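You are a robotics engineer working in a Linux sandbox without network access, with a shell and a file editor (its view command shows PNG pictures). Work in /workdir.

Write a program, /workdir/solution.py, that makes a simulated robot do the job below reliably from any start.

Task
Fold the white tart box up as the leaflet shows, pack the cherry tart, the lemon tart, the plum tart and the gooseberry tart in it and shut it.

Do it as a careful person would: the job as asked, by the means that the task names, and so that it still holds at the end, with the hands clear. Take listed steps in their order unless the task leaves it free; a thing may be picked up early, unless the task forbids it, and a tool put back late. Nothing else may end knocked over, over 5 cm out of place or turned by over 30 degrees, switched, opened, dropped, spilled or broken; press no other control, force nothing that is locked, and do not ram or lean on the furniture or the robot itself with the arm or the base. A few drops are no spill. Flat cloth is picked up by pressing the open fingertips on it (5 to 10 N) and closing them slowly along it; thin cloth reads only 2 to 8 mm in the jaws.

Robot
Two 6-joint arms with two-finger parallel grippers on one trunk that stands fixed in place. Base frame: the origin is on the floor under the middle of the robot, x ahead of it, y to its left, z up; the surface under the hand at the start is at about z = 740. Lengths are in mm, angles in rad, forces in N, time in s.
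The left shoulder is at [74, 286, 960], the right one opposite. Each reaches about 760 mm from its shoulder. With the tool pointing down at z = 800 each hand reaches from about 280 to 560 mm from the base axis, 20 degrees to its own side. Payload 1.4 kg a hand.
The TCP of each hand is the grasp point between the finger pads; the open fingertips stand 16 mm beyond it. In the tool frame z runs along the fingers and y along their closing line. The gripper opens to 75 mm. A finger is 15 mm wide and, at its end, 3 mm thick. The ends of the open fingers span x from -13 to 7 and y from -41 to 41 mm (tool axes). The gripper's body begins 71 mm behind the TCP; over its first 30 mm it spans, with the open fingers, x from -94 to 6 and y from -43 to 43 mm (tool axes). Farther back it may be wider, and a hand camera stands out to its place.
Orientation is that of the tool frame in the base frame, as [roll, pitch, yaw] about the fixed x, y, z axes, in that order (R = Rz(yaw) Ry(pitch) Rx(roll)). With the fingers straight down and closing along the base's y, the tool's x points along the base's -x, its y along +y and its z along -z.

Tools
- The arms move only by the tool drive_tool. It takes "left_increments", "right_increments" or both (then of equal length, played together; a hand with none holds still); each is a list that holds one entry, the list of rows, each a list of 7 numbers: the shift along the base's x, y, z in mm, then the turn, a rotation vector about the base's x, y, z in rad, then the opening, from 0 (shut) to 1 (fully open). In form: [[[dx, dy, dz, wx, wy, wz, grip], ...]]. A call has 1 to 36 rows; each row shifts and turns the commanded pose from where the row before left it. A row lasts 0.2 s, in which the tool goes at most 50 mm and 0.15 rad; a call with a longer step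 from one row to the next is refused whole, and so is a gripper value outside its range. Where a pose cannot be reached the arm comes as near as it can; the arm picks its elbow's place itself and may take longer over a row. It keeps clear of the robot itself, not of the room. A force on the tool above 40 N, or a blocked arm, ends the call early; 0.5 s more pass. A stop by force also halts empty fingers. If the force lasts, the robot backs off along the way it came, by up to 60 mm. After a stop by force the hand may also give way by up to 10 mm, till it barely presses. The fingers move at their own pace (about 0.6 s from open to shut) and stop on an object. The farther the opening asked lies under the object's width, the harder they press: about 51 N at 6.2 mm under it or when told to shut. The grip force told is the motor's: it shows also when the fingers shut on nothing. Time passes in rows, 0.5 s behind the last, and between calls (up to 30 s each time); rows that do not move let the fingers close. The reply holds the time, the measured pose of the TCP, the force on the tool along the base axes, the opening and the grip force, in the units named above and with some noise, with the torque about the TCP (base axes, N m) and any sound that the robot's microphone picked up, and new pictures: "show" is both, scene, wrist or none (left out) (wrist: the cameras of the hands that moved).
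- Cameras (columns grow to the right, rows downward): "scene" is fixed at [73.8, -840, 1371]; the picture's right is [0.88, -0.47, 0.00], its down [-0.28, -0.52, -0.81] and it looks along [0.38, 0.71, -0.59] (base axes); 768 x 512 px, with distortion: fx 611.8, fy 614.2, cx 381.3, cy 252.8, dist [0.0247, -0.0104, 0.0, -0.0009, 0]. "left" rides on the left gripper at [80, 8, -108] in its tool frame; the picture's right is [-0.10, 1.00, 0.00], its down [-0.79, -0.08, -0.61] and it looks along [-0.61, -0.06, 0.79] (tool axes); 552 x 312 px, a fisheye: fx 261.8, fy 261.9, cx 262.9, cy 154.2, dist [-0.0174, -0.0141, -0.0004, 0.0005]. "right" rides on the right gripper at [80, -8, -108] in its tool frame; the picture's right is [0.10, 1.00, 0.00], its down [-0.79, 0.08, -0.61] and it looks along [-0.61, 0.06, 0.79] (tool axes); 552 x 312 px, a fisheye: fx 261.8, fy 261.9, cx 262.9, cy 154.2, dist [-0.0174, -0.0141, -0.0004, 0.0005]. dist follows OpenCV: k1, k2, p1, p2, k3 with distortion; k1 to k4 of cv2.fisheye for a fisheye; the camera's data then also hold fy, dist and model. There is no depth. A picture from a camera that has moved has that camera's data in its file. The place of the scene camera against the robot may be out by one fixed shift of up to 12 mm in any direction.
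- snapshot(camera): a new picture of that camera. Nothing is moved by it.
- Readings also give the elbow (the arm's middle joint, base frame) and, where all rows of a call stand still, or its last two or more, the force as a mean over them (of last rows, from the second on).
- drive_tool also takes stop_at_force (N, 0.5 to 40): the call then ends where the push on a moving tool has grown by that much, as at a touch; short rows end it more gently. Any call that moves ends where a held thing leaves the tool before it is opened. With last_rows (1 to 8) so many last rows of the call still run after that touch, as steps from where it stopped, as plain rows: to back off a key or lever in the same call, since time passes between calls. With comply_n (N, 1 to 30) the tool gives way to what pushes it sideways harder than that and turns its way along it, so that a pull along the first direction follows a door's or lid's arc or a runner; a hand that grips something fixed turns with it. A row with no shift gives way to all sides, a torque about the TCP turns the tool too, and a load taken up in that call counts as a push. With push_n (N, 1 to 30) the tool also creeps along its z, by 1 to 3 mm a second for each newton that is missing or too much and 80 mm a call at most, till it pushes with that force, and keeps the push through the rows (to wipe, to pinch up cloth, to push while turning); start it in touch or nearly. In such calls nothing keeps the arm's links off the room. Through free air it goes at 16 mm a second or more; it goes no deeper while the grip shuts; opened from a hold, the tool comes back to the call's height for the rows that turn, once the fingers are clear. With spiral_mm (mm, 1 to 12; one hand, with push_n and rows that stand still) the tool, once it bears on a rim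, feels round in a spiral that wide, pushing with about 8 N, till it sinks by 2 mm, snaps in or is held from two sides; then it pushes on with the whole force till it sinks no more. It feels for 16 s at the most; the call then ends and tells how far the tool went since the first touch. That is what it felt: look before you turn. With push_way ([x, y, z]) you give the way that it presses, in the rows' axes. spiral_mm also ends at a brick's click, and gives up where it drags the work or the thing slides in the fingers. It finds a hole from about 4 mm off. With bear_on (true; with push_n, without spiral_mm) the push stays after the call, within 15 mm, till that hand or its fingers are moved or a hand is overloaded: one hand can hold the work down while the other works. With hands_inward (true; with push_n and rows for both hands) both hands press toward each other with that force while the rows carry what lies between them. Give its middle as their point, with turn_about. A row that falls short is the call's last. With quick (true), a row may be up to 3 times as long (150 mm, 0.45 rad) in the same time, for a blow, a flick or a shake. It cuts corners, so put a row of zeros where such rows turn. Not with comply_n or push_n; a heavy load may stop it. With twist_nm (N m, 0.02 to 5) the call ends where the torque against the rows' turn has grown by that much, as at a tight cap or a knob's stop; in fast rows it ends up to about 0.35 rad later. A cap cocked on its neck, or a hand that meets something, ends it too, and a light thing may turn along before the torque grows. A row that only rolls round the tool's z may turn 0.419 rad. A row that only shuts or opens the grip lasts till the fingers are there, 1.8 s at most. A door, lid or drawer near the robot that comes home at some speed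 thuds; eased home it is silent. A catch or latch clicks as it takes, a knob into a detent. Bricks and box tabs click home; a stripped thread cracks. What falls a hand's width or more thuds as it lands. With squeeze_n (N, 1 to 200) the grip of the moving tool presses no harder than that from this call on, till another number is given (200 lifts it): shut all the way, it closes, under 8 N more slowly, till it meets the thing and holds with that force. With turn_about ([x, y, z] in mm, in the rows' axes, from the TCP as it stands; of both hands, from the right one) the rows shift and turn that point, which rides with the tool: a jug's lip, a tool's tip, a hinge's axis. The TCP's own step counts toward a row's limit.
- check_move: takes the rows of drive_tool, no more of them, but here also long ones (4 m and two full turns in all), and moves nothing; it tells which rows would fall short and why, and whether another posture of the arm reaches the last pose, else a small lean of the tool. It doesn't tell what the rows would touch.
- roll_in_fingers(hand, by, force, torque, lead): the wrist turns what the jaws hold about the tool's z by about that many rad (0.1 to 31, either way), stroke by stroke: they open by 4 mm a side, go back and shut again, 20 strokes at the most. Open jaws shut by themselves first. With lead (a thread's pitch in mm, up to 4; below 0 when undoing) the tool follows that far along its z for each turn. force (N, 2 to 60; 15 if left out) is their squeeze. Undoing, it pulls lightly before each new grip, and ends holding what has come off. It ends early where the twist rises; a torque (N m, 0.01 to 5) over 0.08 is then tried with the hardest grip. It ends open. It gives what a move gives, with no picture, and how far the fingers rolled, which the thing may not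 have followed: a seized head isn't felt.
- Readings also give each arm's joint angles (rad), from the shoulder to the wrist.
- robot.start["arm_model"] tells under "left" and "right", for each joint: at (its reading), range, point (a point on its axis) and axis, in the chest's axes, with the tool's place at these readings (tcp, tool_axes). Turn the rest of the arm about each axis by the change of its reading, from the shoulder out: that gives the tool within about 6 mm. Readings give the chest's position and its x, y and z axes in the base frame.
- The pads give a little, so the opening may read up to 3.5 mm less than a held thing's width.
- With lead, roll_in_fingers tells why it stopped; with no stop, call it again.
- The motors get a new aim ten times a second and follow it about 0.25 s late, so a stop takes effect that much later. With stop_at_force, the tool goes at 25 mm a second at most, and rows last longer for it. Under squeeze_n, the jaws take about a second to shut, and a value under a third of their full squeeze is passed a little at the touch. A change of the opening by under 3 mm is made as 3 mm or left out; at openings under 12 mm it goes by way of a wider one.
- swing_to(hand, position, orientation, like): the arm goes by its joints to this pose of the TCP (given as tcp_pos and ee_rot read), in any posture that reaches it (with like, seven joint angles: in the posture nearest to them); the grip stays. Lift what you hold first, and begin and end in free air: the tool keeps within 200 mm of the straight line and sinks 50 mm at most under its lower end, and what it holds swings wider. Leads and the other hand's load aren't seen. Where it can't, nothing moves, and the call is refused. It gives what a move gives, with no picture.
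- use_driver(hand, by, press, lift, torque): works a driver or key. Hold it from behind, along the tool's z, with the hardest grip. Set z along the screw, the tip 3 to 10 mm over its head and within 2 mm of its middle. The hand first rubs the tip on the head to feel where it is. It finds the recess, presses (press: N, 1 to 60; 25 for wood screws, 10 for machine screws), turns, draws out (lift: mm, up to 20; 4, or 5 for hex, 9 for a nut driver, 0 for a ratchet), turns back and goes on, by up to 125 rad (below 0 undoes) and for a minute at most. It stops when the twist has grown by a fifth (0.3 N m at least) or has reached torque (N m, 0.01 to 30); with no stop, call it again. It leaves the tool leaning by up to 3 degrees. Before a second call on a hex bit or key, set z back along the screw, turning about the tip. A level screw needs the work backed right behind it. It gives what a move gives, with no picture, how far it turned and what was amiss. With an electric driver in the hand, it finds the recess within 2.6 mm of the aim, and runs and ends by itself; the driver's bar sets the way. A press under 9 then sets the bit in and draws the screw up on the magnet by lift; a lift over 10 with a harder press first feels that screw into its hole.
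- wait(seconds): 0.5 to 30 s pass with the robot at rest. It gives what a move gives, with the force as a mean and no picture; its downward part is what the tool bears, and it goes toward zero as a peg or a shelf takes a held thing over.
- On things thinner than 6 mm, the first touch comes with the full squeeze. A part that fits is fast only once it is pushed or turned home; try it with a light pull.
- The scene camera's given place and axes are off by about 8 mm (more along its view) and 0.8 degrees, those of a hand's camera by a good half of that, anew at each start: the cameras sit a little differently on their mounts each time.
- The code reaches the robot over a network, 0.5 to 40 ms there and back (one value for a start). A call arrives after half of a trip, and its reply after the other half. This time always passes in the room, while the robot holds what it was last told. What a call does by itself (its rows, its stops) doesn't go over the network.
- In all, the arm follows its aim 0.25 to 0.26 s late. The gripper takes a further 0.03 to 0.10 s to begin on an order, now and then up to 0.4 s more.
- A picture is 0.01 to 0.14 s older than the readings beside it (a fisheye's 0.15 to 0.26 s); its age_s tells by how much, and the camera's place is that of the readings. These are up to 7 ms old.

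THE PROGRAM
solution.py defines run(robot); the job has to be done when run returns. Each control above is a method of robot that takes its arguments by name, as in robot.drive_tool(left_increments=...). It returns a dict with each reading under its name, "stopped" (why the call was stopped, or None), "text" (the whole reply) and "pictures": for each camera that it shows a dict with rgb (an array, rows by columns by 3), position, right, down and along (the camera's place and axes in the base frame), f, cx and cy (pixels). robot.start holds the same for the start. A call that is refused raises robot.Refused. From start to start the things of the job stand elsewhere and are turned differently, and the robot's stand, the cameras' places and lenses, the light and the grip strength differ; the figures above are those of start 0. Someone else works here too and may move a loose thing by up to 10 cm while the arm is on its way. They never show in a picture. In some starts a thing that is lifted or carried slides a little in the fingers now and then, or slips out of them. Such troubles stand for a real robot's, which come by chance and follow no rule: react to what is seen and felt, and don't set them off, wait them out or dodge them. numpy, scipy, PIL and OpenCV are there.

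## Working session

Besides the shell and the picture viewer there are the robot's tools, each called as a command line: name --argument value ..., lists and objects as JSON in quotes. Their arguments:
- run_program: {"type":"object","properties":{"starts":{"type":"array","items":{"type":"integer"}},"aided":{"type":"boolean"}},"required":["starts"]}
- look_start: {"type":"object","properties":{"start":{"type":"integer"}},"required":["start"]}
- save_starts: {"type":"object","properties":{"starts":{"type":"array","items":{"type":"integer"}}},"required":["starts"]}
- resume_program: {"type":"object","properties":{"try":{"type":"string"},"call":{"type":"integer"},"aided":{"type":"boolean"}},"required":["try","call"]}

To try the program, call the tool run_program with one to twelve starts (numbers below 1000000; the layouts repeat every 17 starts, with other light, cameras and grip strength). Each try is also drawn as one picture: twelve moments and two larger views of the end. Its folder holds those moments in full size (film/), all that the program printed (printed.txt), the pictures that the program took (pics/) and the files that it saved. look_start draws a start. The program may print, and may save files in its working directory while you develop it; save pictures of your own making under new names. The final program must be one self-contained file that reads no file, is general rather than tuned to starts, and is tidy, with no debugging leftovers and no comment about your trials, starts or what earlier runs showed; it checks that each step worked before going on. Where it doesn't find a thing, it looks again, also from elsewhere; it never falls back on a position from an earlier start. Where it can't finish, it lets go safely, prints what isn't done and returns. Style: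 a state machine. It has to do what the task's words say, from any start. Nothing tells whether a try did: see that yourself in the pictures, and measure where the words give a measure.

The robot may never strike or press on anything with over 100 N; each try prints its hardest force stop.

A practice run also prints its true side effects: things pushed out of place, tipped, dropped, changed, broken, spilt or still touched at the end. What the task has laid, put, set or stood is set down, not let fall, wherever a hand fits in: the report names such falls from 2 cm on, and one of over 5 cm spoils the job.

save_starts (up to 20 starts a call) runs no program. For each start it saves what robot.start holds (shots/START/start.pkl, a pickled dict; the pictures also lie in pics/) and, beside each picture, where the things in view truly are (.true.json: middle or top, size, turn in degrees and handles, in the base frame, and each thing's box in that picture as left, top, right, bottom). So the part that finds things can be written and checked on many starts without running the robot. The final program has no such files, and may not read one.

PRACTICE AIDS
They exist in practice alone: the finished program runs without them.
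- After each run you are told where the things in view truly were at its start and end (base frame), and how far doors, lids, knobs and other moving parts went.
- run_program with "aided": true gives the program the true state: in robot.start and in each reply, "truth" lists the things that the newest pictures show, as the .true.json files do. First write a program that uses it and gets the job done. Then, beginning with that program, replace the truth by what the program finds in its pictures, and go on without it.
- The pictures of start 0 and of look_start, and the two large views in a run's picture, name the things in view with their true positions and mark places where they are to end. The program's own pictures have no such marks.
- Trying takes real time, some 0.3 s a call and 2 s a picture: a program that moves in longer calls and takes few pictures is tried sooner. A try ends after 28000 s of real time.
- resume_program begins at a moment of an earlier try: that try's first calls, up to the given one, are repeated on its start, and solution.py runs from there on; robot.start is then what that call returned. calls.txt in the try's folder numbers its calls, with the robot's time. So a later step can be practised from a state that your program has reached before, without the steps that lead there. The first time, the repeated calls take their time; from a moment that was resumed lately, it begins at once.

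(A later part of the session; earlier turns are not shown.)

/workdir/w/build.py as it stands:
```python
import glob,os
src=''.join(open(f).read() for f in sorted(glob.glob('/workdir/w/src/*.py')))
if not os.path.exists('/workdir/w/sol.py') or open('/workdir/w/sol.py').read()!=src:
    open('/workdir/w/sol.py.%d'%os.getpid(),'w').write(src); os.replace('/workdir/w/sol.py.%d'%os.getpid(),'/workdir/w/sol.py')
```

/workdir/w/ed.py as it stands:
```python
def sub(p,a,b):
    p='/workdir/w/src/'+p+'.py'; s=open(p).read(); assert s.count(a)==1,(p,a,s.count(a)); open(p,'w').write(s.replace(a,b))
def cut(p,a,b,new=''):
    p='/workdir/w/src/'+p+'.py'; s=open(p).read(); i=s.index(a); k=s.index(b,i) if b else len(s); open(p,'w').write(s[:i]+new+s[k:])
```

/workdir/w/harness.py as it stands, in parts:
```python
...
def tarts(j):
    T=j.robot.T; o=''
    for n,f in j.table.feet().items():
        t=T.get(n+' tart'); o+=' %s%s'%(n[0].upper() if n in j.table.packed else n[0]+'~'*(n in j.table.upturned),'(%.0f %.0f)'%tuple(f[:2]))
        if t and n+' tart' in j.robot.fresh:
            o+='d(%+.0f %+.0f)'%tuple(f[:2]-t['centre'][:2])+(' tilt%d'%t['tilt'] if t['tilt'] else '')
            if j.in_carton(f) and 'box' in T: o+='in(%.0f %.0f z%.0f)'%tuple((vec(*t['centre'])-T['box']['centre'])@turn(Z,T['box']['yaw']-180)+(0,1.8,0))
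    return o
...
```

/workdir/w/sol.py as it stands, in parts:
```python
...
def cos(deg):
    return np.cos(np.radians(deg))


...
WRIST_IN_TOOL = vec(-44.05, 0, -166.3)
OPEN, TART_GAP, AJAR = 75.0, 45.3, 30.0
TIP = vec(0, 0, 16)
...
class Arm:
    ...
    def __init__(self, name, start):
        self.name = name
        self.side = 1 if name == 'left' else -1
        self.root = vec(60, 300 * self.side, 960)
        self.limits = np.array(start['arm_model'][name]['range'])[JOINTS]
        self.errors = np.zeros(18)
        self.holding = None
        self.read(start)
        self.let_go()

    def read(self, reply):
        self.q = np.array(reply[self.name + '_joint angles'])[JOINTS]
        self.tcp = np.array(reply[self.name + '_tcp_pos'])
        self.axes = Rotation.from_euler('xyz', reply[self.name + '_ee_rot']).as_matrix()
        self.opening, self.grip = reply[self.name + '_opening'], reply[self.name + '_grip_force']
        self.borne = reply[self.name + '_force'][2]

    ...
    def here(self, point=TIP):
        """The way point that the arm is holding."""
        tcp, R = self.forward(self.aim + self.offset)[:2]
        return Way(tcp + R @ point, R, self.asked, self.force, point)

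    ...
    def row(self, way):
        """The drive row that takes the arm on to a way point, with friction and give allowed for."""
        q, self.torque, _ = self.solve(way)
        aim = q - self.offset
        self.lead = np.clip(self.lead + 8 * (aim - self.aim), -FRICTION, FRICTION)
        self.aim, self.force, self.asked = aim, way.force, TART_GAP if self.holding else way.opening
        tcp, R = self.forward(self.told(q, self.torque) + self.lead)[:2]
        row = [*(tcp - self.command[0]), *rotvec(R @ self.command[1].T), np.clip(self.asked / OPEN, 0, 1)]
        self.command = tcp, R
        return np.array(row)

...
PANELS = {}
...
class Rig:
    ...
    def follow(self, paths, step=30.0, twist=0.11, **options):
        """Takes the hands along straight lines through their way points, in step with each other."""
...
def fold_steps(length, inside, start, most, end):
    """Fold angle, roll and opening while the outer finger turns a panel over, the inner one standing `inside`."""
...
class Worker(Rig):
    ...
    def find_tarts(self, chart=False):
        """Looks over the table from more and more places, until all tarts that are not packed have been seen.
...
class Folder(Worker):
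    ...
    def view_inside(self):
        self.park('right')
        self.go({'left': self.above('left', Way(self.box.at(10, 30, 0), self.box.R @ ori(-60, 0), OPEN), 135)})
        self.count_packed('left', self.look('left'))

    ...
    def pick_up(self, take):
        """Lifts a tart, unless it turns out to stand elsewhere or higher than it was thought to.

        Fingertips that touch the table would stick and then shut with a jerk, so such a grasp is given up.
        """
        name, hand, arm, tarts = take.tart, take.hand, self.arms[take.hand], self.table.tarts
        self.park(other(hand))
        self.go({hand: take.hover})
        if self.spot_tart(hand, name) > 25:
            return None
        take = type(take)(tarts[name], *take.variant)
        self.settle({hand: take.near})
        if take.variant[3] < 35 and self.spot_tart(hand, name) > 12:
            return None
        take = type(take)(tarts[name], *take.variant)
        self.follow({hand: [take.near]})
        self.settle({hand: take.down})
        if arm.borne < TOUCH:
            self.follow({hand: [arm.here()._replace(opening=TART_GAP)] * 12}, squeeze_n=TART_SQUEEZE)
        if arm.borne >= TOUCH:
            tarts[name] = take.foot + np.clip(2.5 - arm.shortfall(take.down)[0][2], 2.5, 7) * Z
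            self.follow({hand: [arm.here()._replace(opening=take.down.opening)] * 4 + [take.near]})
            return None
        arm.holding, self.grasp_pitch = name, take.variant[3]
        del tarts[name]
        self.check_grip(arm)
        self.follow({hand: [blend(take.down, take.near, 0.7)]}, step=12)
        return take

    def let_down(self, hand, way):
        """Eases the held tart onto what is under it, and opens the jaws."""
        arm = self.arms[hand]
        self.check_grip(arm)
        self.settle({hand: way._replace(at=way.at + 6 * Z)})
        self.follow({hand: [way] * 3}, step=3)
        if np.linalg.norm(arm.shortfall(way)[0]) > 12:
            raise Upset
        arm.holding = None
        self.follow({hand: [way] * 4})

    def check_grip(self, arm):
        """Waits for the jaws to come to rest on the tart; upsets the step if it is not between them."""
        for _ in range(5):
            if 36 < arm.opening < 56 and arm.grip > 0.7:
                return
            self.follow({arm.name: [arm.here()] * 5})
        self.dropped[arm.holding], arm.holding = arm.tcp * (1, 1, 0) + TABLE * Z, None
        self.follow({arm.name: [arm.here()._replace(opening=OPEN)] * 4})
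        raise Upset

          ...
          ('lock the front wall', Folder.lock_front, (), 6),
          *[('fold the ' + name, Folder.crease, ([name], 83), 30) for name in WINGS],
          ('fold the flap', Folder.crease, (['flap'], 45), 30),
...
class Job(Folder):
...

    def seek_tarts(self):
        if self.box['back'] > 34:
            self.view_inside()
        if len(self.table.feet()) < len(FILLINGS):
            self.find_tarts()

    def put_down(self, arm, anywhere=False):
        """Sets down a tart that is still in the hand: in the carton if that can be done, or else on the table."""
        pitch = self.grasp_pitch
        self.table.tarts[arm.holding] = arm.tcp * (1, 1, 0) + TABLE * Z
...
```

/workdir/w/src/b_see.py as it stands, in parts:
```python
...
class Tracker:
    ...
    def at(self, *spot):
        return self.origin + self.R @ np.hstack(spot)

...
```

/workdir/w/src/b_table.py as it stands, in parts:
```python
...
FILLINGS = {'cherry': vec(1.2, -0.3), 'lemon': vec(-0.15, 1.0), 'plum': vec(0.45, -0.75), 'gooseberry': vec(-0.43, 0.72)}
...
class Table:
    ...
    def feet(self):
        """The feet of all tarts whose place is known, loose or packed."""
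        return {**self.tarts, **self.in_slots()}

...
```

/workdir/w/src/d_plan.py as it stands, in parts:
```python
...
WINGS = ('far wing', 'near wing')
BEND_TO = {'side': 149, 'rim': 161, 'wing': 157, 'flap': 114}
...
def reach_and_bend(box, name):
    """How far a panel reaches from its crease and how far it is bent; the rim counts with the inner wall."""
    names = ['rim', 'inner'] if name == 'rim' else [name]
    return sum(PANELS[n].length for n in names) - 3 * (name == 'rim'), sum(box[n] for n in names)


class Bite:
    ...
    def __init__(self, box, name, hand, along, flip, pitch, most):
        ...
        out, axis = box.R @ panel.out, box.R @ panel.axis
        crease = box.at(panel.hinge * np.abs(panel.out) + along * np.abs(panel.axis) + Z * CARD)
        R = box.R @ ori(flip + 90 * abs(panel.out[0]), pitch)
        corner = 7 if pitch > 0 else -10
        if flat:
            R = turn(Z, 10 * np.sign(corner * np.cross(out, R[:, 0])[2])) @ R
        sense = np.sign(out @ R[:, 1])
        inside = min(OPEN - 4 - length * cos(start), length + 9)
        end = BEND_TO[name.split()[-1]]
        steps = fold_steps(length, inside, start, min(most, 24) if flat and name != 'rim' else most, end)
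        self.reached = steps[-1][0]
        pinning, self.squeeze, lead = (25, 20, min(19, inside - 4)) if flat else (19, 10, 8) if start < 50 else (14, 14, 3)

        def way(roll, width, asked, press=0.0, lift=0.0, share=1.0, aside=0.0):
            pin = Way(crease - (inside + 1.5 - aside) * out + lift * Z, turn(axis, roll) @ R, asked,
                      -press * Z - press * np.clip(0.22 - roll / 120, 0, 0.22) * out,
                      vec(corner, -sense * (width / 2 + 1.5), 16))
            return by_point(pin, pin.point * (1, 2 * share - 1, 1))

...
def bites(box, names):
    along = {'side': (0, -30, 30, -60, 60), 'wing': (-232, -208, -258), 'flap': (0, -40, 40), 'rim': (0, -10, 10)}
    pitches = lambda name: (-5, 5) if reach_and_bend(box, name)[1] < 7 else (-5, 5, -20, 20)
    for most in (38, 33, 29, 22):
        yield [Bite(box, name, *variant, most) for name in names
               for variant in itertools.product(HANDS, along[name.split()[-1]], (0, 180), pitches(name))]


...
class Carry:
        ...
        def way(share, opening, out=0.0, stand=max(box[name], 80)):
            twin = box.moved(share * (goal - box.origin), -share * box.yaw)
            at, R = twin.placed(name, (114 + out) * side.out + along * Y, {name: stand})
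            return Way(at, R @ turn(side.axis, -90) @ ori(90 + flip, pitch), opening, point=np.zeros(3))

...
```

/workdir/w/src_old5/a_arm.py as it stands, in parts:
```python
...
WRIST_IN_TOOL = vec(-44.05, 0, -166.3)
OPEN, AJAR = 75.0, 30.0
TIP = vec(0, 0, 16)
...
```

```bash
cd /workdir/w; export OMP_NUM_THREADS=1 OPENBLAS_NUM_THREADS=1; cp -r src src_old11; grep -n "TART_GAP" src/*.py; python - <<'E'
from ed import *
sub('a_arm','OPEN, TART_GAP, AJAR = 75.0, 45.3, 30.0','OPEN, AJAR = 75.0, 30.0')
sub('a_arm','''        self.holding = None
        self.read(start)''','''        self.holding, self.span = None, 0.0
        self.read(start)''')
sub('a_arm','TART_GAP if self.holding else way.opening','self.span if self.holding else way.opening')
sub('f_steps','''            self.follow({hand: [arm.here()._replace(opening=TART_GAP)] * 12}, squeeze_n=TART_SQUEEZE)
''','''            self.clasp(arm)
''')
sub('f_steps','''    def let_down(self, hand, way):''','''    def clasp(self, arm):
        """Shuts the jaws gently till they rest, and keeps that width: going after a tart that slides would crush it."""
        for rows in (12, 4, 4, 4, 4):
            before = arm.opening
            self.follow({arm.name: [arm.here()._replace(opening=0)] * rows}, squeeze_n=TART_SQUEEZE)
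            if before - arm.opening < 0.5:
                break
        arm.span = max(0, arm.opening - 0.4)

    def let_down(self, hand, way):''')
sub('f_steps','''        """Waits for the jaws to come to rest on the tart; upsets the step if it is not between them."""''','''        """Upsets the step if the jaws, asked several times, feel no tart between them."""''')
sub('f_steps','''    def seek_tarts(self):
        if self.box['back'] > 34:
            self.view_inside()
        if len(self.table.feet()) < len(FILLINGS):
            self.find_tarts()''','''    def seek_tarts(self):
        """Looks in the carton and then on the table. A tart that has fallen into the carton is to be set down anew."""
        table, known = self.table, set(self.table.feet())
        if self.box['back'] > 34:
            self.view_inside()
        for name in set(table.packed) - known:
            table.tarts[name] = self.box.at(table.packed.pop(name))
        if len(table.feet()) < len(FILLINGS):
            self.find_tarts()''')
sub('d_plan',"end = BEND_TO[name.split()[-1]]","end = BEND_TO[name.split()[-1]] + max(0, start - 68) / 2")
sub('d_plan','''    pitches = lambda name: (-5, 5) if reach_and_bend(box, name)[1] < 7 else (-5, 5, -20, 20)
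''','''    pitches = lambda name: [pitch for pitch in ((-5, 5) if reach_and_bend(box, name)[1] < 7 else (-5, 5, -20, 20))
                            if pitch > 0 or name != 'flap']
''')
sub('f_steps',"([name], 83), 30) for name in WINGS]","([name], 86), 30) for name in WINGS]")
E
grep -n "inside > length + 4 and end > 160" src/d_plan.py; cat src/b_table.py; sed -n 300,498p src/b_see.py
```

```text
src/a_arm.py:77:OPEN, TART_GAP, AJAR = 75.0, 45.3, 30.0
src/a_arm.py:215:        self.aim, self.force, self.asked = aim, way.force, TART_GAP if self.holding else way.opening
src/f_steps.py:369:            self.follow({hand: [arm.here()._replace(opening=TART_GAP)] * 12}, squeeze_n=TART_SQUEEZE)
96:        if inside > length + 4 and end > 160:


# ---------------------------------------------------------------- the table and the tarts

# Tints are the logarithms of red over green and of green over blue. These are taken from the table's wood.
PASTRY = vec(0.01, 0.2)
FILLINGS = {'cherry': vec(1.2, -0.3), 'lemon': vec(-0.15, 1.0), 'plum': vec(0.45, -0.75), 'gooseberry': vec(-0.43, 0.72)}
TART_RADIUS, BASE_RADIUS, TART_HEIGHT, FILLING_HEIGHT = 26.5, 21.0, 20.0, 17.5
CELL = 6.0


def grid(xs, ys, z):
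    return np.dstack([*np.meshgrid(xs, ys, indexing='ij'), np.full((len(xs), len(ys)), z)])


def ring(step, inner, outer):
    """Weights for the mean over a ring."""
    side = np.arange(-round(outer / step) - 1, round(outer / step) + 2) * step
    r = np.hypot(side, side[:, None])
    weight = np.clip((np.minimum(r - inner, outer - r)) / step + 0.5, 0, 1)
    return np.float32(weight / weight.sum())


class Table:
    """What the cameras have shown of the table: bare wood, white things beside the carton, and the tarts' feet."""

    def __init__(self, box):
        self.box = box
        self.cells = grid(np.arange(170, 830, CELL), np.arange(-660, 661, CELL), TABLE)
        self.bare, self.white = np.zeros((2, *self.cells.shape[:2]), bool)
        self.jumps, self.pairs = np.zeros((2, *self.bare[2:].shape))
        self.edge, self.slant = self.cells[0, 0, 0], 0.0
        self.wood = {}
        self.tarts, self.packed = {}, {}
        self.upturned = set()

    def in_slots(self):
        return {name: self.box.at(spot) for name, spot in self.packed.items()}

    def feet(self):
        """The feet of all tarts whose place is known, loose or packed."""
        return {**self.tarts, **self.in_slots()}

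    def tint(self, hand, view):
        if hand not in self.wood:
            self.wood[hand] = np.median(view.tint[(view.card < 0.05) & (view.hidden == 0)], 0)
        return view.tint - self.wood[hand]

    def pixels(self, hand, view, spots):
        axes, eye = self.box.camera(hand)
        return view.project((spots - eye) @ axes)

    def chart(self, hand, view):
        pixels, tint = self.pixels(hand, view, self.cells), self.tint(hand, view)
        clear = view.sample(view.hidden, pixels, 1) < 0.1
        red, yellow = (view.sample(cv2.blur(tint[..., k], (3, 3)), pixels) for k in (0, 1))
        carton = np.zeros(clear.shape, np.uint8)
        for outline in self.box.outlines():
            cv2.fillConvexPoly(carton, np.int32((outline - self.cells[0, 0])[:, 1::-1] / CELL + 0.5), 1)
        clear &= cv2.dilate(carton, np.ones((7, 7))) == 0
        wood = clear & (np.abs(red - 0.8 * yellow) < 0.2) & (red + yellow > -0.4)
        self.bare |= wood
        self.white |= cv2.morphologyEx(np.uint8(clear & (view.sample(view.card, pixels) > 0.7)),
                                       cv2.MORPH_OPEN, np.ones((3, 3))) > 0
        self.trace_edge(wood[2:] & clear[:-2], np.hypot(red[2:] - red[:-2], yellow[2:] - yellow[:-2]) > 0.1)

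    def trace_edge(self, pairs, jumps):
        """The table's near edge is the line across it along which the tint jumps from that of wood to another."""
        self.pairs += pairs
        self.jumps += pairs & jumps
        (x, y, _), lines = np.moveaxis(self.cells[1:-1], -1, 0), [(0.45, self.cells[0, 0, 0], 0.0)]
        for slant in np.linspace(-0.06, 0.06, 13):
            strips = np.int32((x - slant * y) / CELL * 2).ravel()
            jumped, seen = (np.convolve(np.bincount(strips, count.ravel()), (1, 2, 2, 2, 1), 'same')[:int(720 / CELL)] / 8
                            for count in (self.jumps, self.pairs))
            share = jumped / (seen + 30)
            lines.append((share.max(), (share.argmax() + 0.5) * CELL / 2, slant))
        _, self.edge, self.slant = max(lines)

    def from_edge(self, spots):
        return spots[..., 0] - self.slant * spots[..., 1] - self.edge

    def from_leaflet(self, spots):
        """How far spots are from the leaflet, which leans back from its foot."""
        foot = self.white & ~self.bare & (self.cells[..., 0] > 450) & (np.abs(self.cells[..., 1]) < 450)
        away = cv2.distanceTransform(np.uint8(~foot), cv2.DIST_L2, 5) * CELL
        below = (spots - self.cells[0, 0]) @ np.array([[0, 1], [1, 0], [0, -0.4]]) / CELL
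        return View.sample(away, below.reshape(1, -1, 2), 500).reshape(spots.shape[:-1])

    def free_spots(self, margin):
        bare = cv2.morphologyEx(np.uint8(self.bare), cv2.MORPH_CLOSE, np.ones((11, 11))) & ~self.white
        bare[self.from_edge(self.cells) <= 0] = 0
        return self.cells[cv2.distanceTransform(np.pad(bare, 1), cv2.DIST_L2, 5)[1:-1, 1:-1] * CELL > margin]

    def match(self, hand, view, name, around, reach):
        """The foot of the best likeness of a tart within reach of a place and at its height, and how good it is."""
        step = 1.5 if reach < 200 else 2.5
        side = np.arange(-reach - 30, reach + 31, step)
        upright = name in FILLINGS and name not in self.upturned
        feet = grid(around[0] + side, around[1] + side, around[2])
        pixels = self.pixels(hand, view, feet + (FILLING_HEIGHT if upright else TART_HEIGHT) * Z)
        mean = lambda image, *shape: cv2.filter2D(view.sample(image, pixels), -1, ring(step, *shape),
                                                  borderType=cv2.BORDER_CONSTANT)
        if upright:
            filling, pastry = self.colours(hand, view, name)
            score = ((mean(filling, 11, 20) - mean(filling, 20.5, 29) - 0.3 * mean(filling, -9, 4))
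                     * (2 * mean(pastry, 21.5, 25)).clip(0, 1))
        else:
            grey = np.clip(-self.tint(hand, view).sum(2) / self.wood[hand].sum() / 0.3 - 1, 0, 1)
            foil = grey * np.clip((view.light - 0.3) / 0.15, 0, 1)
            score = mean(foil, -9, 20) - 1.5 * self.surround(hand, view, np.where(view.hidden > 0, 0.6, grey), feet)
        best = np.unravel_index(np.argmax(score), score.shape)
        return feet[best], score[best]

    def surround(self, hand, view, image, feet):
        """The mean of an image just outside the outline that a tart lying face down at each of these places has."""
        ray, band = feet + TART_HEIGHT * Z - self.box.camera(hand)[1], []
        lean = ray * (1, 1, 0) * TART_HEIGHT / -ray[..., 2:]
        for angle, margin in zip(range(0, 360, 15), itertools.cycle((4, 9))):
            out = turn(Z, angle) @ X
            outline = np.where(lean @ out[:, None] > TART_RADIUS - BASE_RADIUS, lean + BASE_RADIUS * out, TART_RADIUS * out)
            band.append(view.sample(image, self.pixels(hand, view, feet + outline + margin * out), 0.6))
        return np.mean(band, 0)

    def colours(self, hand, view, name):
        """How much each pixel looks like a tart's filling, and whether it could be pastry."""
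        tint, colour = self.tint(hand, view) - PASTRY, FILLINGS[name] - PASTRY
        along, aside = (tint @ (c / (colour @ colour)) for c in (colour, colour[::-1] * (1, -1)))
        nearest = tint @ unit(colour) >= np.max([tint @ unit(c - PASTRY) for c in FILLINGS.values()], 0)
        return (nearest * np.clip((along - 1.2 * np.abs(aside) - 0.15) / 0.45, 0, 1),
                (np.abs(tint[..., 0]) < 0.25) & (tint[..., 1] > -0.3))
            self.mount[h] = arm.axes.T @ axes, arm.axes.T @ (p['position'] - arm.tcp)

    def __getitem__(self, name):
        return self.angles[INDEX[name]]

    @property
    def yaw(self):
        return np.degrees(np.arctan2(self.R[1, 0], self.R[0, 0]))

    def at(self, *spot):
        return self.origin + self.R @ np.hstack(spot)

    def placed(self, name, spot, folds=()):
        """Where a spot of the flat blank lies, and how its panel is turned, with some folds set to other angles."""
        angles = self.angles.copy()
        for fold, angle in dict(folds).items():
            angles[INDEX[fold]] = angle
        R, t = (f[INDEX[name]] for f in panel_frames(angles))
        return self.at(R @ spot + t), self.R @ R

    def outlines(self):
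        return [self.origin + (p.outline @ R.T + t) @ self.R.T
                for p, R, t in zip(PANELS.values(), *panel_frames(self.angles))]

    def marks(self):
        R, t = panel_frames(self.angles)
        return self.origin + (np.einsum('nij,nj->ni', R[OWNER], SPOT) + t[OWNER]) @ self.R.T

    def moved(self, shift, twist):
        """The carton as it would lie after a shift and a twist."""
        twin = copy.copy(self)
        twin.origin, twin.R = self.origin + shift, turn(Z, twist) @ self.R
        return twin

    def gap(self, spheres, skipped):
        """The least distance from a hand's hull to the panels that stand up."""
        least = np.inf
        local = (spheres - self.origin) @ self.R
        for p, R, t in zip(PANELS.values(), *panel_frames(self.angles)):
            if p.name not in skipped and (p.outline @ R[2] + t[2]).max() > 10:
                c = (local - t) @ R
                away = np.linalg.norm(c - c.clip(p.outline.min(0), p.outline.max(0)), axis=-1)
                least = min(least, (away - HULL_RADIUS + 10 * (HULL[:, 5] != 0)).min())
        return least

    def expect(self, name, angle, doubt, between=None):
        i = ANGLES + INDEX[name]
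        self.angles[INDEX[name]] = angle
        self.P[i] = self.P[:, i] = 0
        self.P[i, i] = doubt ** 2
        if between:
            self.ranges[name] = between

    def loosen(self, shift=0.0, yaw=0.0, folds=0.0):
        self.P[BOX:, BOX:] += np.diag(np.r_[0, 0, np.radians(yaw), shift, shift, 0, [folds] * len(PANELS)] ** 2)

    def camera_in_tool(self, hand):
        (axes, eye), errors = self.mount[hand], self.arms[hand].errors
        return rot(errors[12:15]) @ axes, eye + errors[15:]

    def camera(self, hand):
        """The camera's axes and place in the base frame."""
        arm = self.arms[hand]
        tcp, R = arm.forward(arm.true_joints())[:2]
        axes, eye = self.camera_in_tool(hand)
        return R @ axes, tcp + R @ eye

    def local(self, hand):
        axes, eye = self.camera(hand)
        return self.R.T @ axes, self.R.T @ (eye - self.origin)

    def screens(self, hand, tarts):
        """The spheres that wrap both arms and some tarts, as this hand's camera has them before it."""
        axes, eye = self.camera(hand)
        spheres = [np.c_[a.hull(a.true_joints(), a.opening), HULL_RADIUS] for a in self.arms.values()]
        spheres += [np.r_[a.forward(a.true_joints())[0] - 8 * Z, 33] for a in self.arms.values() if a.holding]
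        spheres = np.vstack(spheres + [np.r_[foot + 8 * Z, 32] for foot in tarts])
        spheres[:, :3] = (spheres[:, :3] - eye) @ axes
        return spheres[np.linalg.norm(spheres[:, :3], axis=1) > spheres[:, 3] + 45]

    def correct(self, change):
        for k, h in enumerate(HANDS):
            self.arms[h].errors += change[18 * k:18 * k + 18]
        self.R = rot(change[BOX:BOX + 3]) @ self.R
        self.origin = self.origin + change[BOX + 3:ANGLES]
        self.angles = self.angles + change[ANGLES:]

    def forget_play(self, hand):
        """The play in the joints is drawn anew, the more so the farther the arm has gone."""
        arm, k = self.arms[hand], 18 * HANDS.index(hand)
        play = slice(k + 6, k + 12)
        keep = 0.97 * np.exp(-np.linalg.norm(arm.q - self.last_q[hand]) / 0.8)
        self.last_q[hand] = arm.q
        arm.errors[6:12] *= keep
        self.P[play] *= keep
        self.P[:, play] *= keep
        self.P[play, play] += (1 - keep ** 2) * np.diag(ARM_DOUBT[6:12] ** 2)

    def see_fingers(self, hand, view):
        """Ties the camera to the fingertips, once: in the lightest parts of several pictures they stand out clearly."""
        if hand not in self.glimpses or self.arms[hand].opening < OPEN - 1:
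            return
        self.glimpses[hand].append(view.rgb[..., 0])
        axes, eye = self.camera_in_tool(hand)
        show = lambda d: view.project((FINGER_ENDS - eye - d[3:]) @ rot(d[:3]) @ axes).ravel()
        expected = show(np.zeros(6))
        ends = [finger_end(np.max(self.glimpses[hand], 0), p) for p in expected.reshape(2, 2)]
        if len(self.glimpses[hand]) < 3 or any(end is None for end in ends):
            return
        H, k = np.zeros((4, len(self.P))), 18 * HANDS.index(hand)
        H[:, k + 12:k + 18] = np.array([show(d) - expected for d in np.eye(6) / 1000]).T * 1000
        S = H @ self.P @ H.T + np.eye(4) * 0.5 ** 2
        gain = self.P @ H.T @ np.linalg.inv(S)
        self.correct(gain @ (np.ravel(ends) - expected))
        self.P -= gain @ S @ gain.T
        del self.glimpses[hand]

    def sensitivity(self, hand):
        """How the camera's pose in the carton's frame, and the fold angles, follow from the state."""
        arm, k = self.arms[hand], 18 * HANDS.index(hand)
        _, R, points, axes = arm.forward(arm.true_joints())
        eye = self.camera(hand)[1]
        H = np.zeros((6 + len(PANELS), len(self.P)))
        H[:6, k:k + 6] = H[:6, k + 6:k + 12] = np.r_[axes.T, np.cross(axes, eye - points).T]
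        H[:3, k + 12:k + 15] = H[3:6, k + 15:k + 18] = R
        H[:6, BOX:ANGLES] = -np.eye(6)
        H[3:6, BOX:BOX + 3] = -np.cross(np.eye(3), eye - self.origin).T
        H[:3], H[3:6] = self.R.T @ H[:3], self.R.T @ H[3:6]
        H[6:, ANGLES:] = np.eye(len(PANELS))
        return H

    def scan(self, hand, view):
        """Tries each doubtful fold through its range of angles, and keeps the one that the picture bears out."""
        H = self.sensitivity(hand)
        R, eye = self.local(hand)
        y = view.fit(R, eye, self.angles, H @ self.P @ H.T, unsure=[INDEX[name] for name in self.ranges])[0]
        R, eye = rot(y[:3]) @ R, eye + y[3:6]
        for name, (low, high) in self.ranges.items():
            i, angles, scores = INDEX[name], self.angles + y[6:], {}
            for angles[i] in np.arange(low, high + 1, 3.0):
                edges = view.edges(R, eye, angles)
                offset, clarity = view.evidence(edges, 6)
                match = (clarity * np.exp(-0.5 * (offset / 2.5) ** 2)).max(1)
                scores[angles[i]] = np.where(edges.look == OUTLINE, match - 0.5, (match - 0.3) / 2).sum()
            self.expect(name, max(scores, key=lambda angle: scores[angle] - abs(angle - self[name]) / 25), 3)

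    def trial(self, hand, view, guess):
        """Fits the carton to a picture.

        Gives the share of its edges that match, a merit that also counts how many do, and the new state and covariance.
        """
        for name, (angle, doubt) in guess.items():
            self.expect(name, angle, doubt)
        if self.ranges:
            self.scan(hand, view)
        H = self.sensitivity(hand)
        S = H @ self.P @ H.T
        y, info, edges, matched = view.fit(*self.local(hand), self.angles, S)
        faint = (edges.look != OUTLINE) | (view.sample(view.card, edges.pixel + 4 * edges.normal) > 0.5)
        worth = edges.worth * np.select([KIND[edges.mark] == SLOT, edges.look == GROOVE, faint], [1.5, 0.15, 0.5], 1)
        ways = [worth * (np.abs(ALONG[edges.mark, k]) > 0.6) for k in (0, 1)]
        gain = self.P @ H.T @ np.linalg.inv(S)
        P = self.P - gain @ (S - np.linalg.inv(np.linalg.inv(S) + info)) @ gain.T
        share = min((w @ matched + 1.2) / (w.sum() + 3) for w in ways)
        return share, share + worth @ (matched - 0.45) / 150, self.angles.copy(), gain @ y, (P + P.T) / 2

    def see_carton(self, hand, view, least=GOOD_FIT):
        """Takes in the best fit of the carton to a picture, if it is good enough."""
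        before, trials = (self.angles, self.P), []
        for guess in self.guesses or [{}]:
            self.angles, self.P = (a.copy() for a in before)
            trials.append(self.trial(hand, view, guess))
        share, _, self.angles, change, self.P = max(trials, key=lambda trial: trial[1])
        if share < least:
            self.angles, self.P = before
            return False
        self.correct(change)
        self.fit, self.ranges, self.guesses = share, {}, []
        return True

    def search(self, views, reach, twist, step=10.0):
        """Moves the carton to where, within this reach and twist, its outline best parts light from dark."""
        shifts = np.arange(-reach, reach + 1, step)
        shifts = np.array([vec(u, v, 0) for u in shifts for v in shifts])
        twists = np.arange(-twist, twist + 1, 4.0)
        score = np.zeros((len(twists), len(shifts)))
        for hand, view in views.items():
            R, eye = self.local(hand)
            edges = view.edges(R, eye, self.angles, in_picture=False)
            pick = np.flatnonzero(edges.look == OUTLINE)[::3]
            spots = np.r_[edges.place[pick] - 12 * edges.across[pick], edges.place[pick] + 12 * edges.across[pick]]
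            lightness = cv2.blur((2 * view.card - 1) * (1 - view.hidden), (5, 5))
            for row, angle in zip(score, twists):
                seen = view.sample(lightness, view.project(((spots @ turn(Z, angle).T - eye) @ R)[None]
                                                           + (shifts @ R)[:, None]))
                row += np.minimum(seen[:, :len(pick)], -seen[:, len(pick):]).sum(1)
        i, j = np.unravel_index(np.argmax(score), score.shape)
        self.origin, self.R = self.at(shifts[j]), self.R @ turn(Z, twists[i])
        self.loosen(shift=10, yaw=3)
```

```bash
cd /workdir/w; export OMP_NUM_THREADS=1 OPENBLAS_NUM_THREADS=1; python - <<'E'
from ed import *
sub('d_plan',"if inside > length + 4 and end > 160:","if inside > length + 4 and name == 'rim':")
E
python build.py; python - <<'E'
from harness import *
L=43.8
for start in (70,77,80):
    inside=min(OPEN-4-L*cos(start),L+9); print(start,inside,np.round(fold_steps(L,inside,start,38,157)[-1],1),np.round(fold_steps(L,inside,start,38,157+(start-68)/2)[-1],1))
L=PANELS['near side'].length
for start in (70,77):
    inside=min(OPEN-4-L*cos(start),L+9); print(start,inside,np.round(fold_steps(L,inside,start,38,149)[-1],1),np.round(fold_steps(L,inside,start,38,149+(start-68)/2)[-1],1))
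E
grep -n "opening\|grip" dry2.py | head -20; (timeout 500 python dry2.py 8 > d1.txt 2>&1 &) ; timeout 500 python dry2.py 10 > d2.txt 2>&1; sleep 30; grep -hE "!call|NO PLAN|UPSET|Stopped|Error|dry done|NO ROUTE" d1.txt d2.txt | cut -c1-200 | head
```

```text
70 52.8 [156.   23.9  30.4] [156.   23.9  30.4]
77 52.8 [155.   24.5  30.8] [161.   20.7  28.4]
80 52.8 [156.   23.9  30.4] [162.   19.9  28. ]
70 53.18075053273266 [148.   27.6  34.2] [148.   27.6  34.2]
77 59.28005006868464 [147.   23.9  40.1] [153.   21.3  37.5]
21:                    a.command=a.command[0]+r[:3],rot(r[3:6])@a.command[1]; a.opening=max(2.3,75*r[6])
24:            H=[a.hull(a.q,a.opening) for a in s.arms.values()]; g=(np.linalg.norm(H[0][:,None]-H[1],axis=2)-HULL_RADIUS-HULL_RADIUS[:,None]).min()
27:            q=np.zeros(7); q[JOINTS]=a.q; s.r.update({h+'_joint angles':q,h+'_tcp_pos':a.command[0],h+'_ee_rot':Rotation.from_matrix(a.command[1]).as_euler('xyz'),h+'_opening':a.opening})
53:Tracker.see_carton=lambda *a:True; Folder.grip_point=lambda *a:GRIP; Folder.check_grip=lambda *a:None; Arm.correct=lambda s:0
8 dry done 703 calls 5106 rows 52 s
10 dry done 696 calls 5197 rows 28 s
```

run_program --starts '[227,222,214,223,230,231,232,233,234,235,236,237]' --aided true

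```text
start 227: the program ran to its end; ended at 1939 s after 919 calls; force stops 1, the hardest at 40 N; side effects: none; picture: runs/121_start227/film.png
truly, at the start (base frame, mm): white tart box middle [347.0, 43.0, 741.0], turned 174.0 degrees; cherry tart middle [350.0, 306.0, 750.0], turned 8.0 degrees; white tart box inside top [347.0, 41.0, 743.0], turned 174.0 degrees; lemon tart middle [481.0, 314.0, 750.0], turned -10.0 degrees; plum tart middle [283.0, -355.0, 750.0], turned 31.0 degrees; gooseberry tart middle [434.0, -400.0, 750.0], turned -162.0 degrees; white tart box front wall middle [358.0, 155.0, 741.0], turned to -0.0 degrees (shut 90.0, open 0.0); white tart box right front ear middle [252.0, 166.0, 741.0], turned to -0.0 degrees (shut 90.0, open 0.0); white tart box wall top middle [361.0, 184.0, 741.0], turned to -0.0 degrees (shut 90.0, open 0.0); white tart box right side middle [241.0, 54.0, 741.0], turned to -0.0 degrees (shut 90.0, open 0.0); white tart box inner wall middle [364.0, 212.0, 741.0], turned to -0.0 degrees (shut 90.0, open 0.0); white tart box lid middle [325.0, -175.0, 741.0], turned to 0.0 degrees (shut 90.0, open 0.0); white tart box right lid wing middle [229.0, -169.0, 741.0], turned to 0.0 degrees (shut 90.0, open 0.0); white tart box left front ear middle [465.0, 144.0, 741.0], turned to -0.0 degrees (shut 90.0, open 0.0); white tart box back wall middle [336.0, -69.0, 741.0], turned to -0.0 degrees (shut 90.0, open 0.0); white tart box left side middle [454.0, 32.0, 741.0], turned to -0.0 degrees (shut 90.0, open 0.0)
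truly, at the end (base frame, mm): white tart box middle [359.0, 11.0, 741.0], turned 177.0 degrees; white tart box inside top [359.0, 9.0, 743.0], turned 177.0 degrees; white tart box wall top middle [364.0, 94.0, 793.0], turned to 88.1 degrees (shut 90.0, open 0.0); white tart box front wall middle [364.0, 98.0, 767.0], turned to 89.4 degrees (shut 90.0, open 0.0); white tart box inner wall middle [364.0, 91.0, 768.0], turned to 91.1 degrees (shut 90.0, open 0.0); white tart box lid flap middle [364.0, 86.0, 769.0], turned to 86.5 degrees (shut 90.0, open 0.0); white tart box back wall middle [354.0, -76.0, 767.0], turned to 87.6 degrees (shut 90.0, open 0.0); white tart box right side middle [278.0, 16.0, 767.0], turned to 89.4 degrees (shut 90.0, open 0.0); white tart box right lid wing middle [282.0, 11.0, 771.0], turned to 87.9 degrees (shut 90.0, open 0.0); white tart box lid middle [359.0, 4.0, 791.0], turned to 93.2 degrees (shut 90.0, open 0.0)
truly, parts that move: white tart box front wall turns from 90 (shut) to 0 (open) degrees: -0 at the start, -0.4 to 90.7 on the way, 89.4 at the end; white tart box right front ear turns from 90 (shut) to 0 (open) degrees: -0 at the start, -0 to 151.8 on the way, 89.6 at the end; white tart box wall top turns from 90 (shut) to 0 (open) degrees: -0 at the start, -0.1 to 90 on the way, 88.1 at the end; white tart box right side turns from 90 (shut) to 0 (open) degrees: -0 at the start, -0 to 132.9 on the way, 89.4 at the end; white tart box inner wall turns from 90 (shut) to 0 (open) degrees: -0 at the start, -0 to 131.8 on the way, 91.1 at the end; white tart box lid turns from 90 (shut) to 0 (open) degrees: 0 at the start, -3.5 to 93.2 on the way, 93.2 at the end; white tart box right lid wing turns from 90 (shut) to 0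 (open) degrees: 0 at the start, 0 to 146.6 on the way, 87.9 at the end; white tart box left front ear turns from 90 (shut) to 0 (open) degrees: -0 at the start, -2.7 to 151.4 on the way, 89.6 at the end
The box is folded, packed and shut.

start 222: the program ran to its end; ended at 1900 s after 889 calls; force stops 0; side effects: none; picture: runs/121_start222/film.png
truly, at the start (base frame, mm): white tart box middle [403.0, -16.0, 741.0], turned -144.0 degrees; cherry tart middle [388.0, 229.0, 750.0], turned 53.0 degrees; white tart box inside top [404.0, -17.0, 743.0], turned -144.0 degrees; lemon tart middle [663.0, 286.0, 750.0], turned -63.0 degrees; plum tart middle [396.0, -387.0, 750.0], turned 173.0 degrees; gooseberry tart middle [533.0, -503.0, 750.0], turned -99.0 degrees; white tart box wall top middle [320.0, 98.0, 741.0], turned to -0.0 degrees (shut 90.0, open 0.0); white tart box front wall middle [337.0, 75.0, 741.0], turned to -0.0 degrees (shut 90.0, open 0.0); white tart box inner wall middle [303.0, 121.0, 741.0], turned to -0.0 degrees (shut 90.0, open 0.0); white tart box right back ear middle [382.0, -169.0, 741.0], turned to 0.0 degrees (shut 90.0, open 0.0); white tart box right front ear middle [250.0, 12.0, 741.0], turned to -0.0 degrees (shut 90.0, open 0.0); white tart box left front ear middle [423.0, 138.0, 741.0], turned to -0.0 degrees (shut 90.0, open 0.0); white tart box right side middle [316.0, -79.0, 741.0], turned to -0.0 degrees (shut 90.0, open 0.0); white tart box right lid wing middle [456.0, -253.0, 741.0], turned to 0.0 degrees (shut 90.0, open 0.0); white tart box back wall middle [469.0, -107.0, 741.0], turned to -0.0 degrees (shut 90.0, open 0.0); white tart box left side middle [489.0, 47.0, 741.0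], turned to -0.0 degrees (shut 90.0, open 0.0)
truly, at the end (base frame, mm): white tart box middle [378.0, 6.0, 741.0], turned -175.0 degrees; white tart box wall top middle [371.0, 89.0, 793.0], turned to 87.7 degrees (shut 90.0, open 0.0); white tart box front wall middle [371.0, 92.0, 767.0], turned to 89.4 degrees (shut 90.0, open 0.0); white tart box inner wall middle [371.0, 85.0, 768.0], turned to 91.5 degrees (shut 90.0, open 0.0); white tart box lid flap middle [372.0, 81.0, 772.0], turned to 87.2 degrees (shut 90.0, open 0.0); white tart box right back ear middle [331.0, -82.0, 767.0], turned to 89.4 degrees (shut 90.0, open 0.0); white tart box back wall middle [385.0, -82.0, 767.0], turned to 87.5 degrees (shut 90.0, open 0.0); white tart box lid middle [378.0, -2.0, 793.0], turned to 92.4 degrees (shut 90.0, open 0.0); white tart box right side middle [296.0, -1.0, 767.0], turned to 89.3 degrees (shut 90.0, open 0.0); white tart box right lid wing middle [301.0, -4.0, 773.0], turned to 87.8 degrees (shut 90.0, open 0.0)
truly, parts that move: white tart box wall top turns from 90 (shut) to 0 (open) degrees: -0 at the start, -0.1 to 89.6 on the way, 87.7 at the end; white tart box front wall turns from 90 (shut) to 0 (open) degrees: -0 at the start, -0.1 to 90.6 on the way, 89.4 at the end; white tart box inner wall turns from 90 (shut) to 0 (open) degrees: -0 at the start, -0 to 133.7 on the way, 91.5 at the end; white tart box right back ear turns from 90 (shut) to 0 (open) degrees: 0 at the start, 0 to 151.2 on the way, 89.4 at the end; white tart box right front ear turns from 90 (shut) to 0 (open) degrees: -0 at the start, -0 to 151.8 on the way, 89.6 at the end; white tart box left front ear turns from 90 (shut) to 0 (open) degrees: -0 at the start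, -4.5 to 151.7 on the way, 89.6 at the end; white tart box right side turns from 90 (shut) to 0 (open) degrees: -0 at the start, -0 to 132.2 on the way, 89.3 at the end; white tart box right lid wing turns from 90 (shut) to 0 (open) degrees: 0 at the start, 0 to 150 on the way, 87.8 at the end
The box is folded, packed and shut.

start 214: the program ran to its end; ended at 2210 s after 1062 calls; force stops 2, the hardest at 42 N; side effects: none; picture: runs/121_start214/film.png
truly, at the start (base frame, mm): white tart box middle [470.0, -90.0, 741.0], turned -160.0 degrees; cherry tart middle [412.0, 238.0, 750.0], turned 17.0 degrees; white tart box inside top [470.0, -92.0, 743.0], turned -160.0 degrees; lemon tart middle [570.0, 330.0, 750.0], turned -44.0 degrees; plum tart middle [409.0, -449.0, 750.0], turned -56.0 degrees; gooseberry tart middle [722.0, -441.0, 750.0], turned -77.0 degrees; white tart box right front ear middle [331.0, -21.0, 741.0], turned to -0.0 degrees (shut 90.0, open 0.0); white tart box inner wall middle [412.0, 69.0, 741.0], turned to -0.0 degrees (shut 90.0, open 0.0); white tart box wall top middle [422.0, 43.0, 741.0], turned to -0.0 degrees (shut 90.0, open 0.0); white tart box front wall middle [431.0, 16.0, 741.0], turned to -0.0 degrees (shut 90.0, open 0.0); white tart box right side middle [369.0, -127.0, 741.0], turned to 0.0 degrees (shut 90.0, open 0.0); white tart box right back ear middle [407.0, -232.0, 741.0], turned to 0.0 degrees (shut 90.0, open 0.0); white tart box left front ear middle [532.0, 52.0, 741.0], turned to -0.0 degrees (shut 90.0, open 0.0); white tart box back wall middle [508.0, -196.0, 741.0], turned to -0.0 degrees (shut 90.0, open 0.0); white tart box right lid wing middle [454.0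, -332.0, 741.0], turned to 0.0 degrees (shut 90.0, open 0.0); white tart box left side middle [570.0, -54.0, 741.0], turned to -0.0 degrees (shut 90.0, open 0.0)
truly, at the end (base frame, mm): white tart box middle [432.0, -5.0, 741.0], turned 177.0 degrees; white tart box wall top middle [436.0, 78.0, 793.0], turned to 87.6 degrees (shut 90.0, open 0.0); white tart box front wall middle [437.0, 81.0, 767.0], turned to 89.4 degrees (shut 90.0, open 0.0); white tart box lid flap middle [436.0, 70.0, 774.0], turned to 87.9 degrees (shut 90.0, open 0.0); white tart box back wall middle [427.0, -93.0, 767.0], turned to 87.5 degrees (shut 90.0, open 0.0); white tart box right side middle [350.0, -1.0, 767.0], turned to 89.2 degrees (shut 90.0, open 0.0); white tart box right lid wing middle [354.0, -5.0, 774.0], turned to 87.8 degrees (shut 90.0, open 0.0)
truly, parts that move: white tart box right front ear turns from 90 (shut) to 0 (open) degrees: -0 at the start, -1.9 to 151.7 on the way, 89.6 at the end; white tart box inner wall turns from 90 (shut) to 0 (open) degrees: -0 at the start, -0.1 to 110.4 on the way, 91.6 at the end; white tart box wall top turns from 90 (shut) to 0 (open) degrees: -0 at the start, -0.1 to 113.3 on the way, 87.6 at the end; white tart box front wall turns from 90 (shut) to 0 (open) degrees: -0 at the start, -0.1 to 90.5 on the way, 89.4 at the end; white tart box right side turns from 90 (shut) to 0 (open) degrees: 0 at the start, 0 to 135.3 on the way, 89.2 at the end; white tart box right back ear turns from 90 (shut) to 0 (open) degrees: 0 at the start, -1.9 to 151.3 on the way, 89.5 at the end; white tart box left front ear turns from 90 (shut) to 0 (open) degrees: -0 at the start, -0.5 to 151.6 on the way, 89.6 at the end; white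 tart box back wall turns from 90 (shut) to 0 (open) degrees: -0 at the start, -1.3 to 90.5 on the way, 87.5 at the end
The box is folded, packed and shut.

start 223: the program ran to its end; ended at 2182 s after 1009 calls; force stops 0; side effects: none; picture: runs/121_start223/film.png
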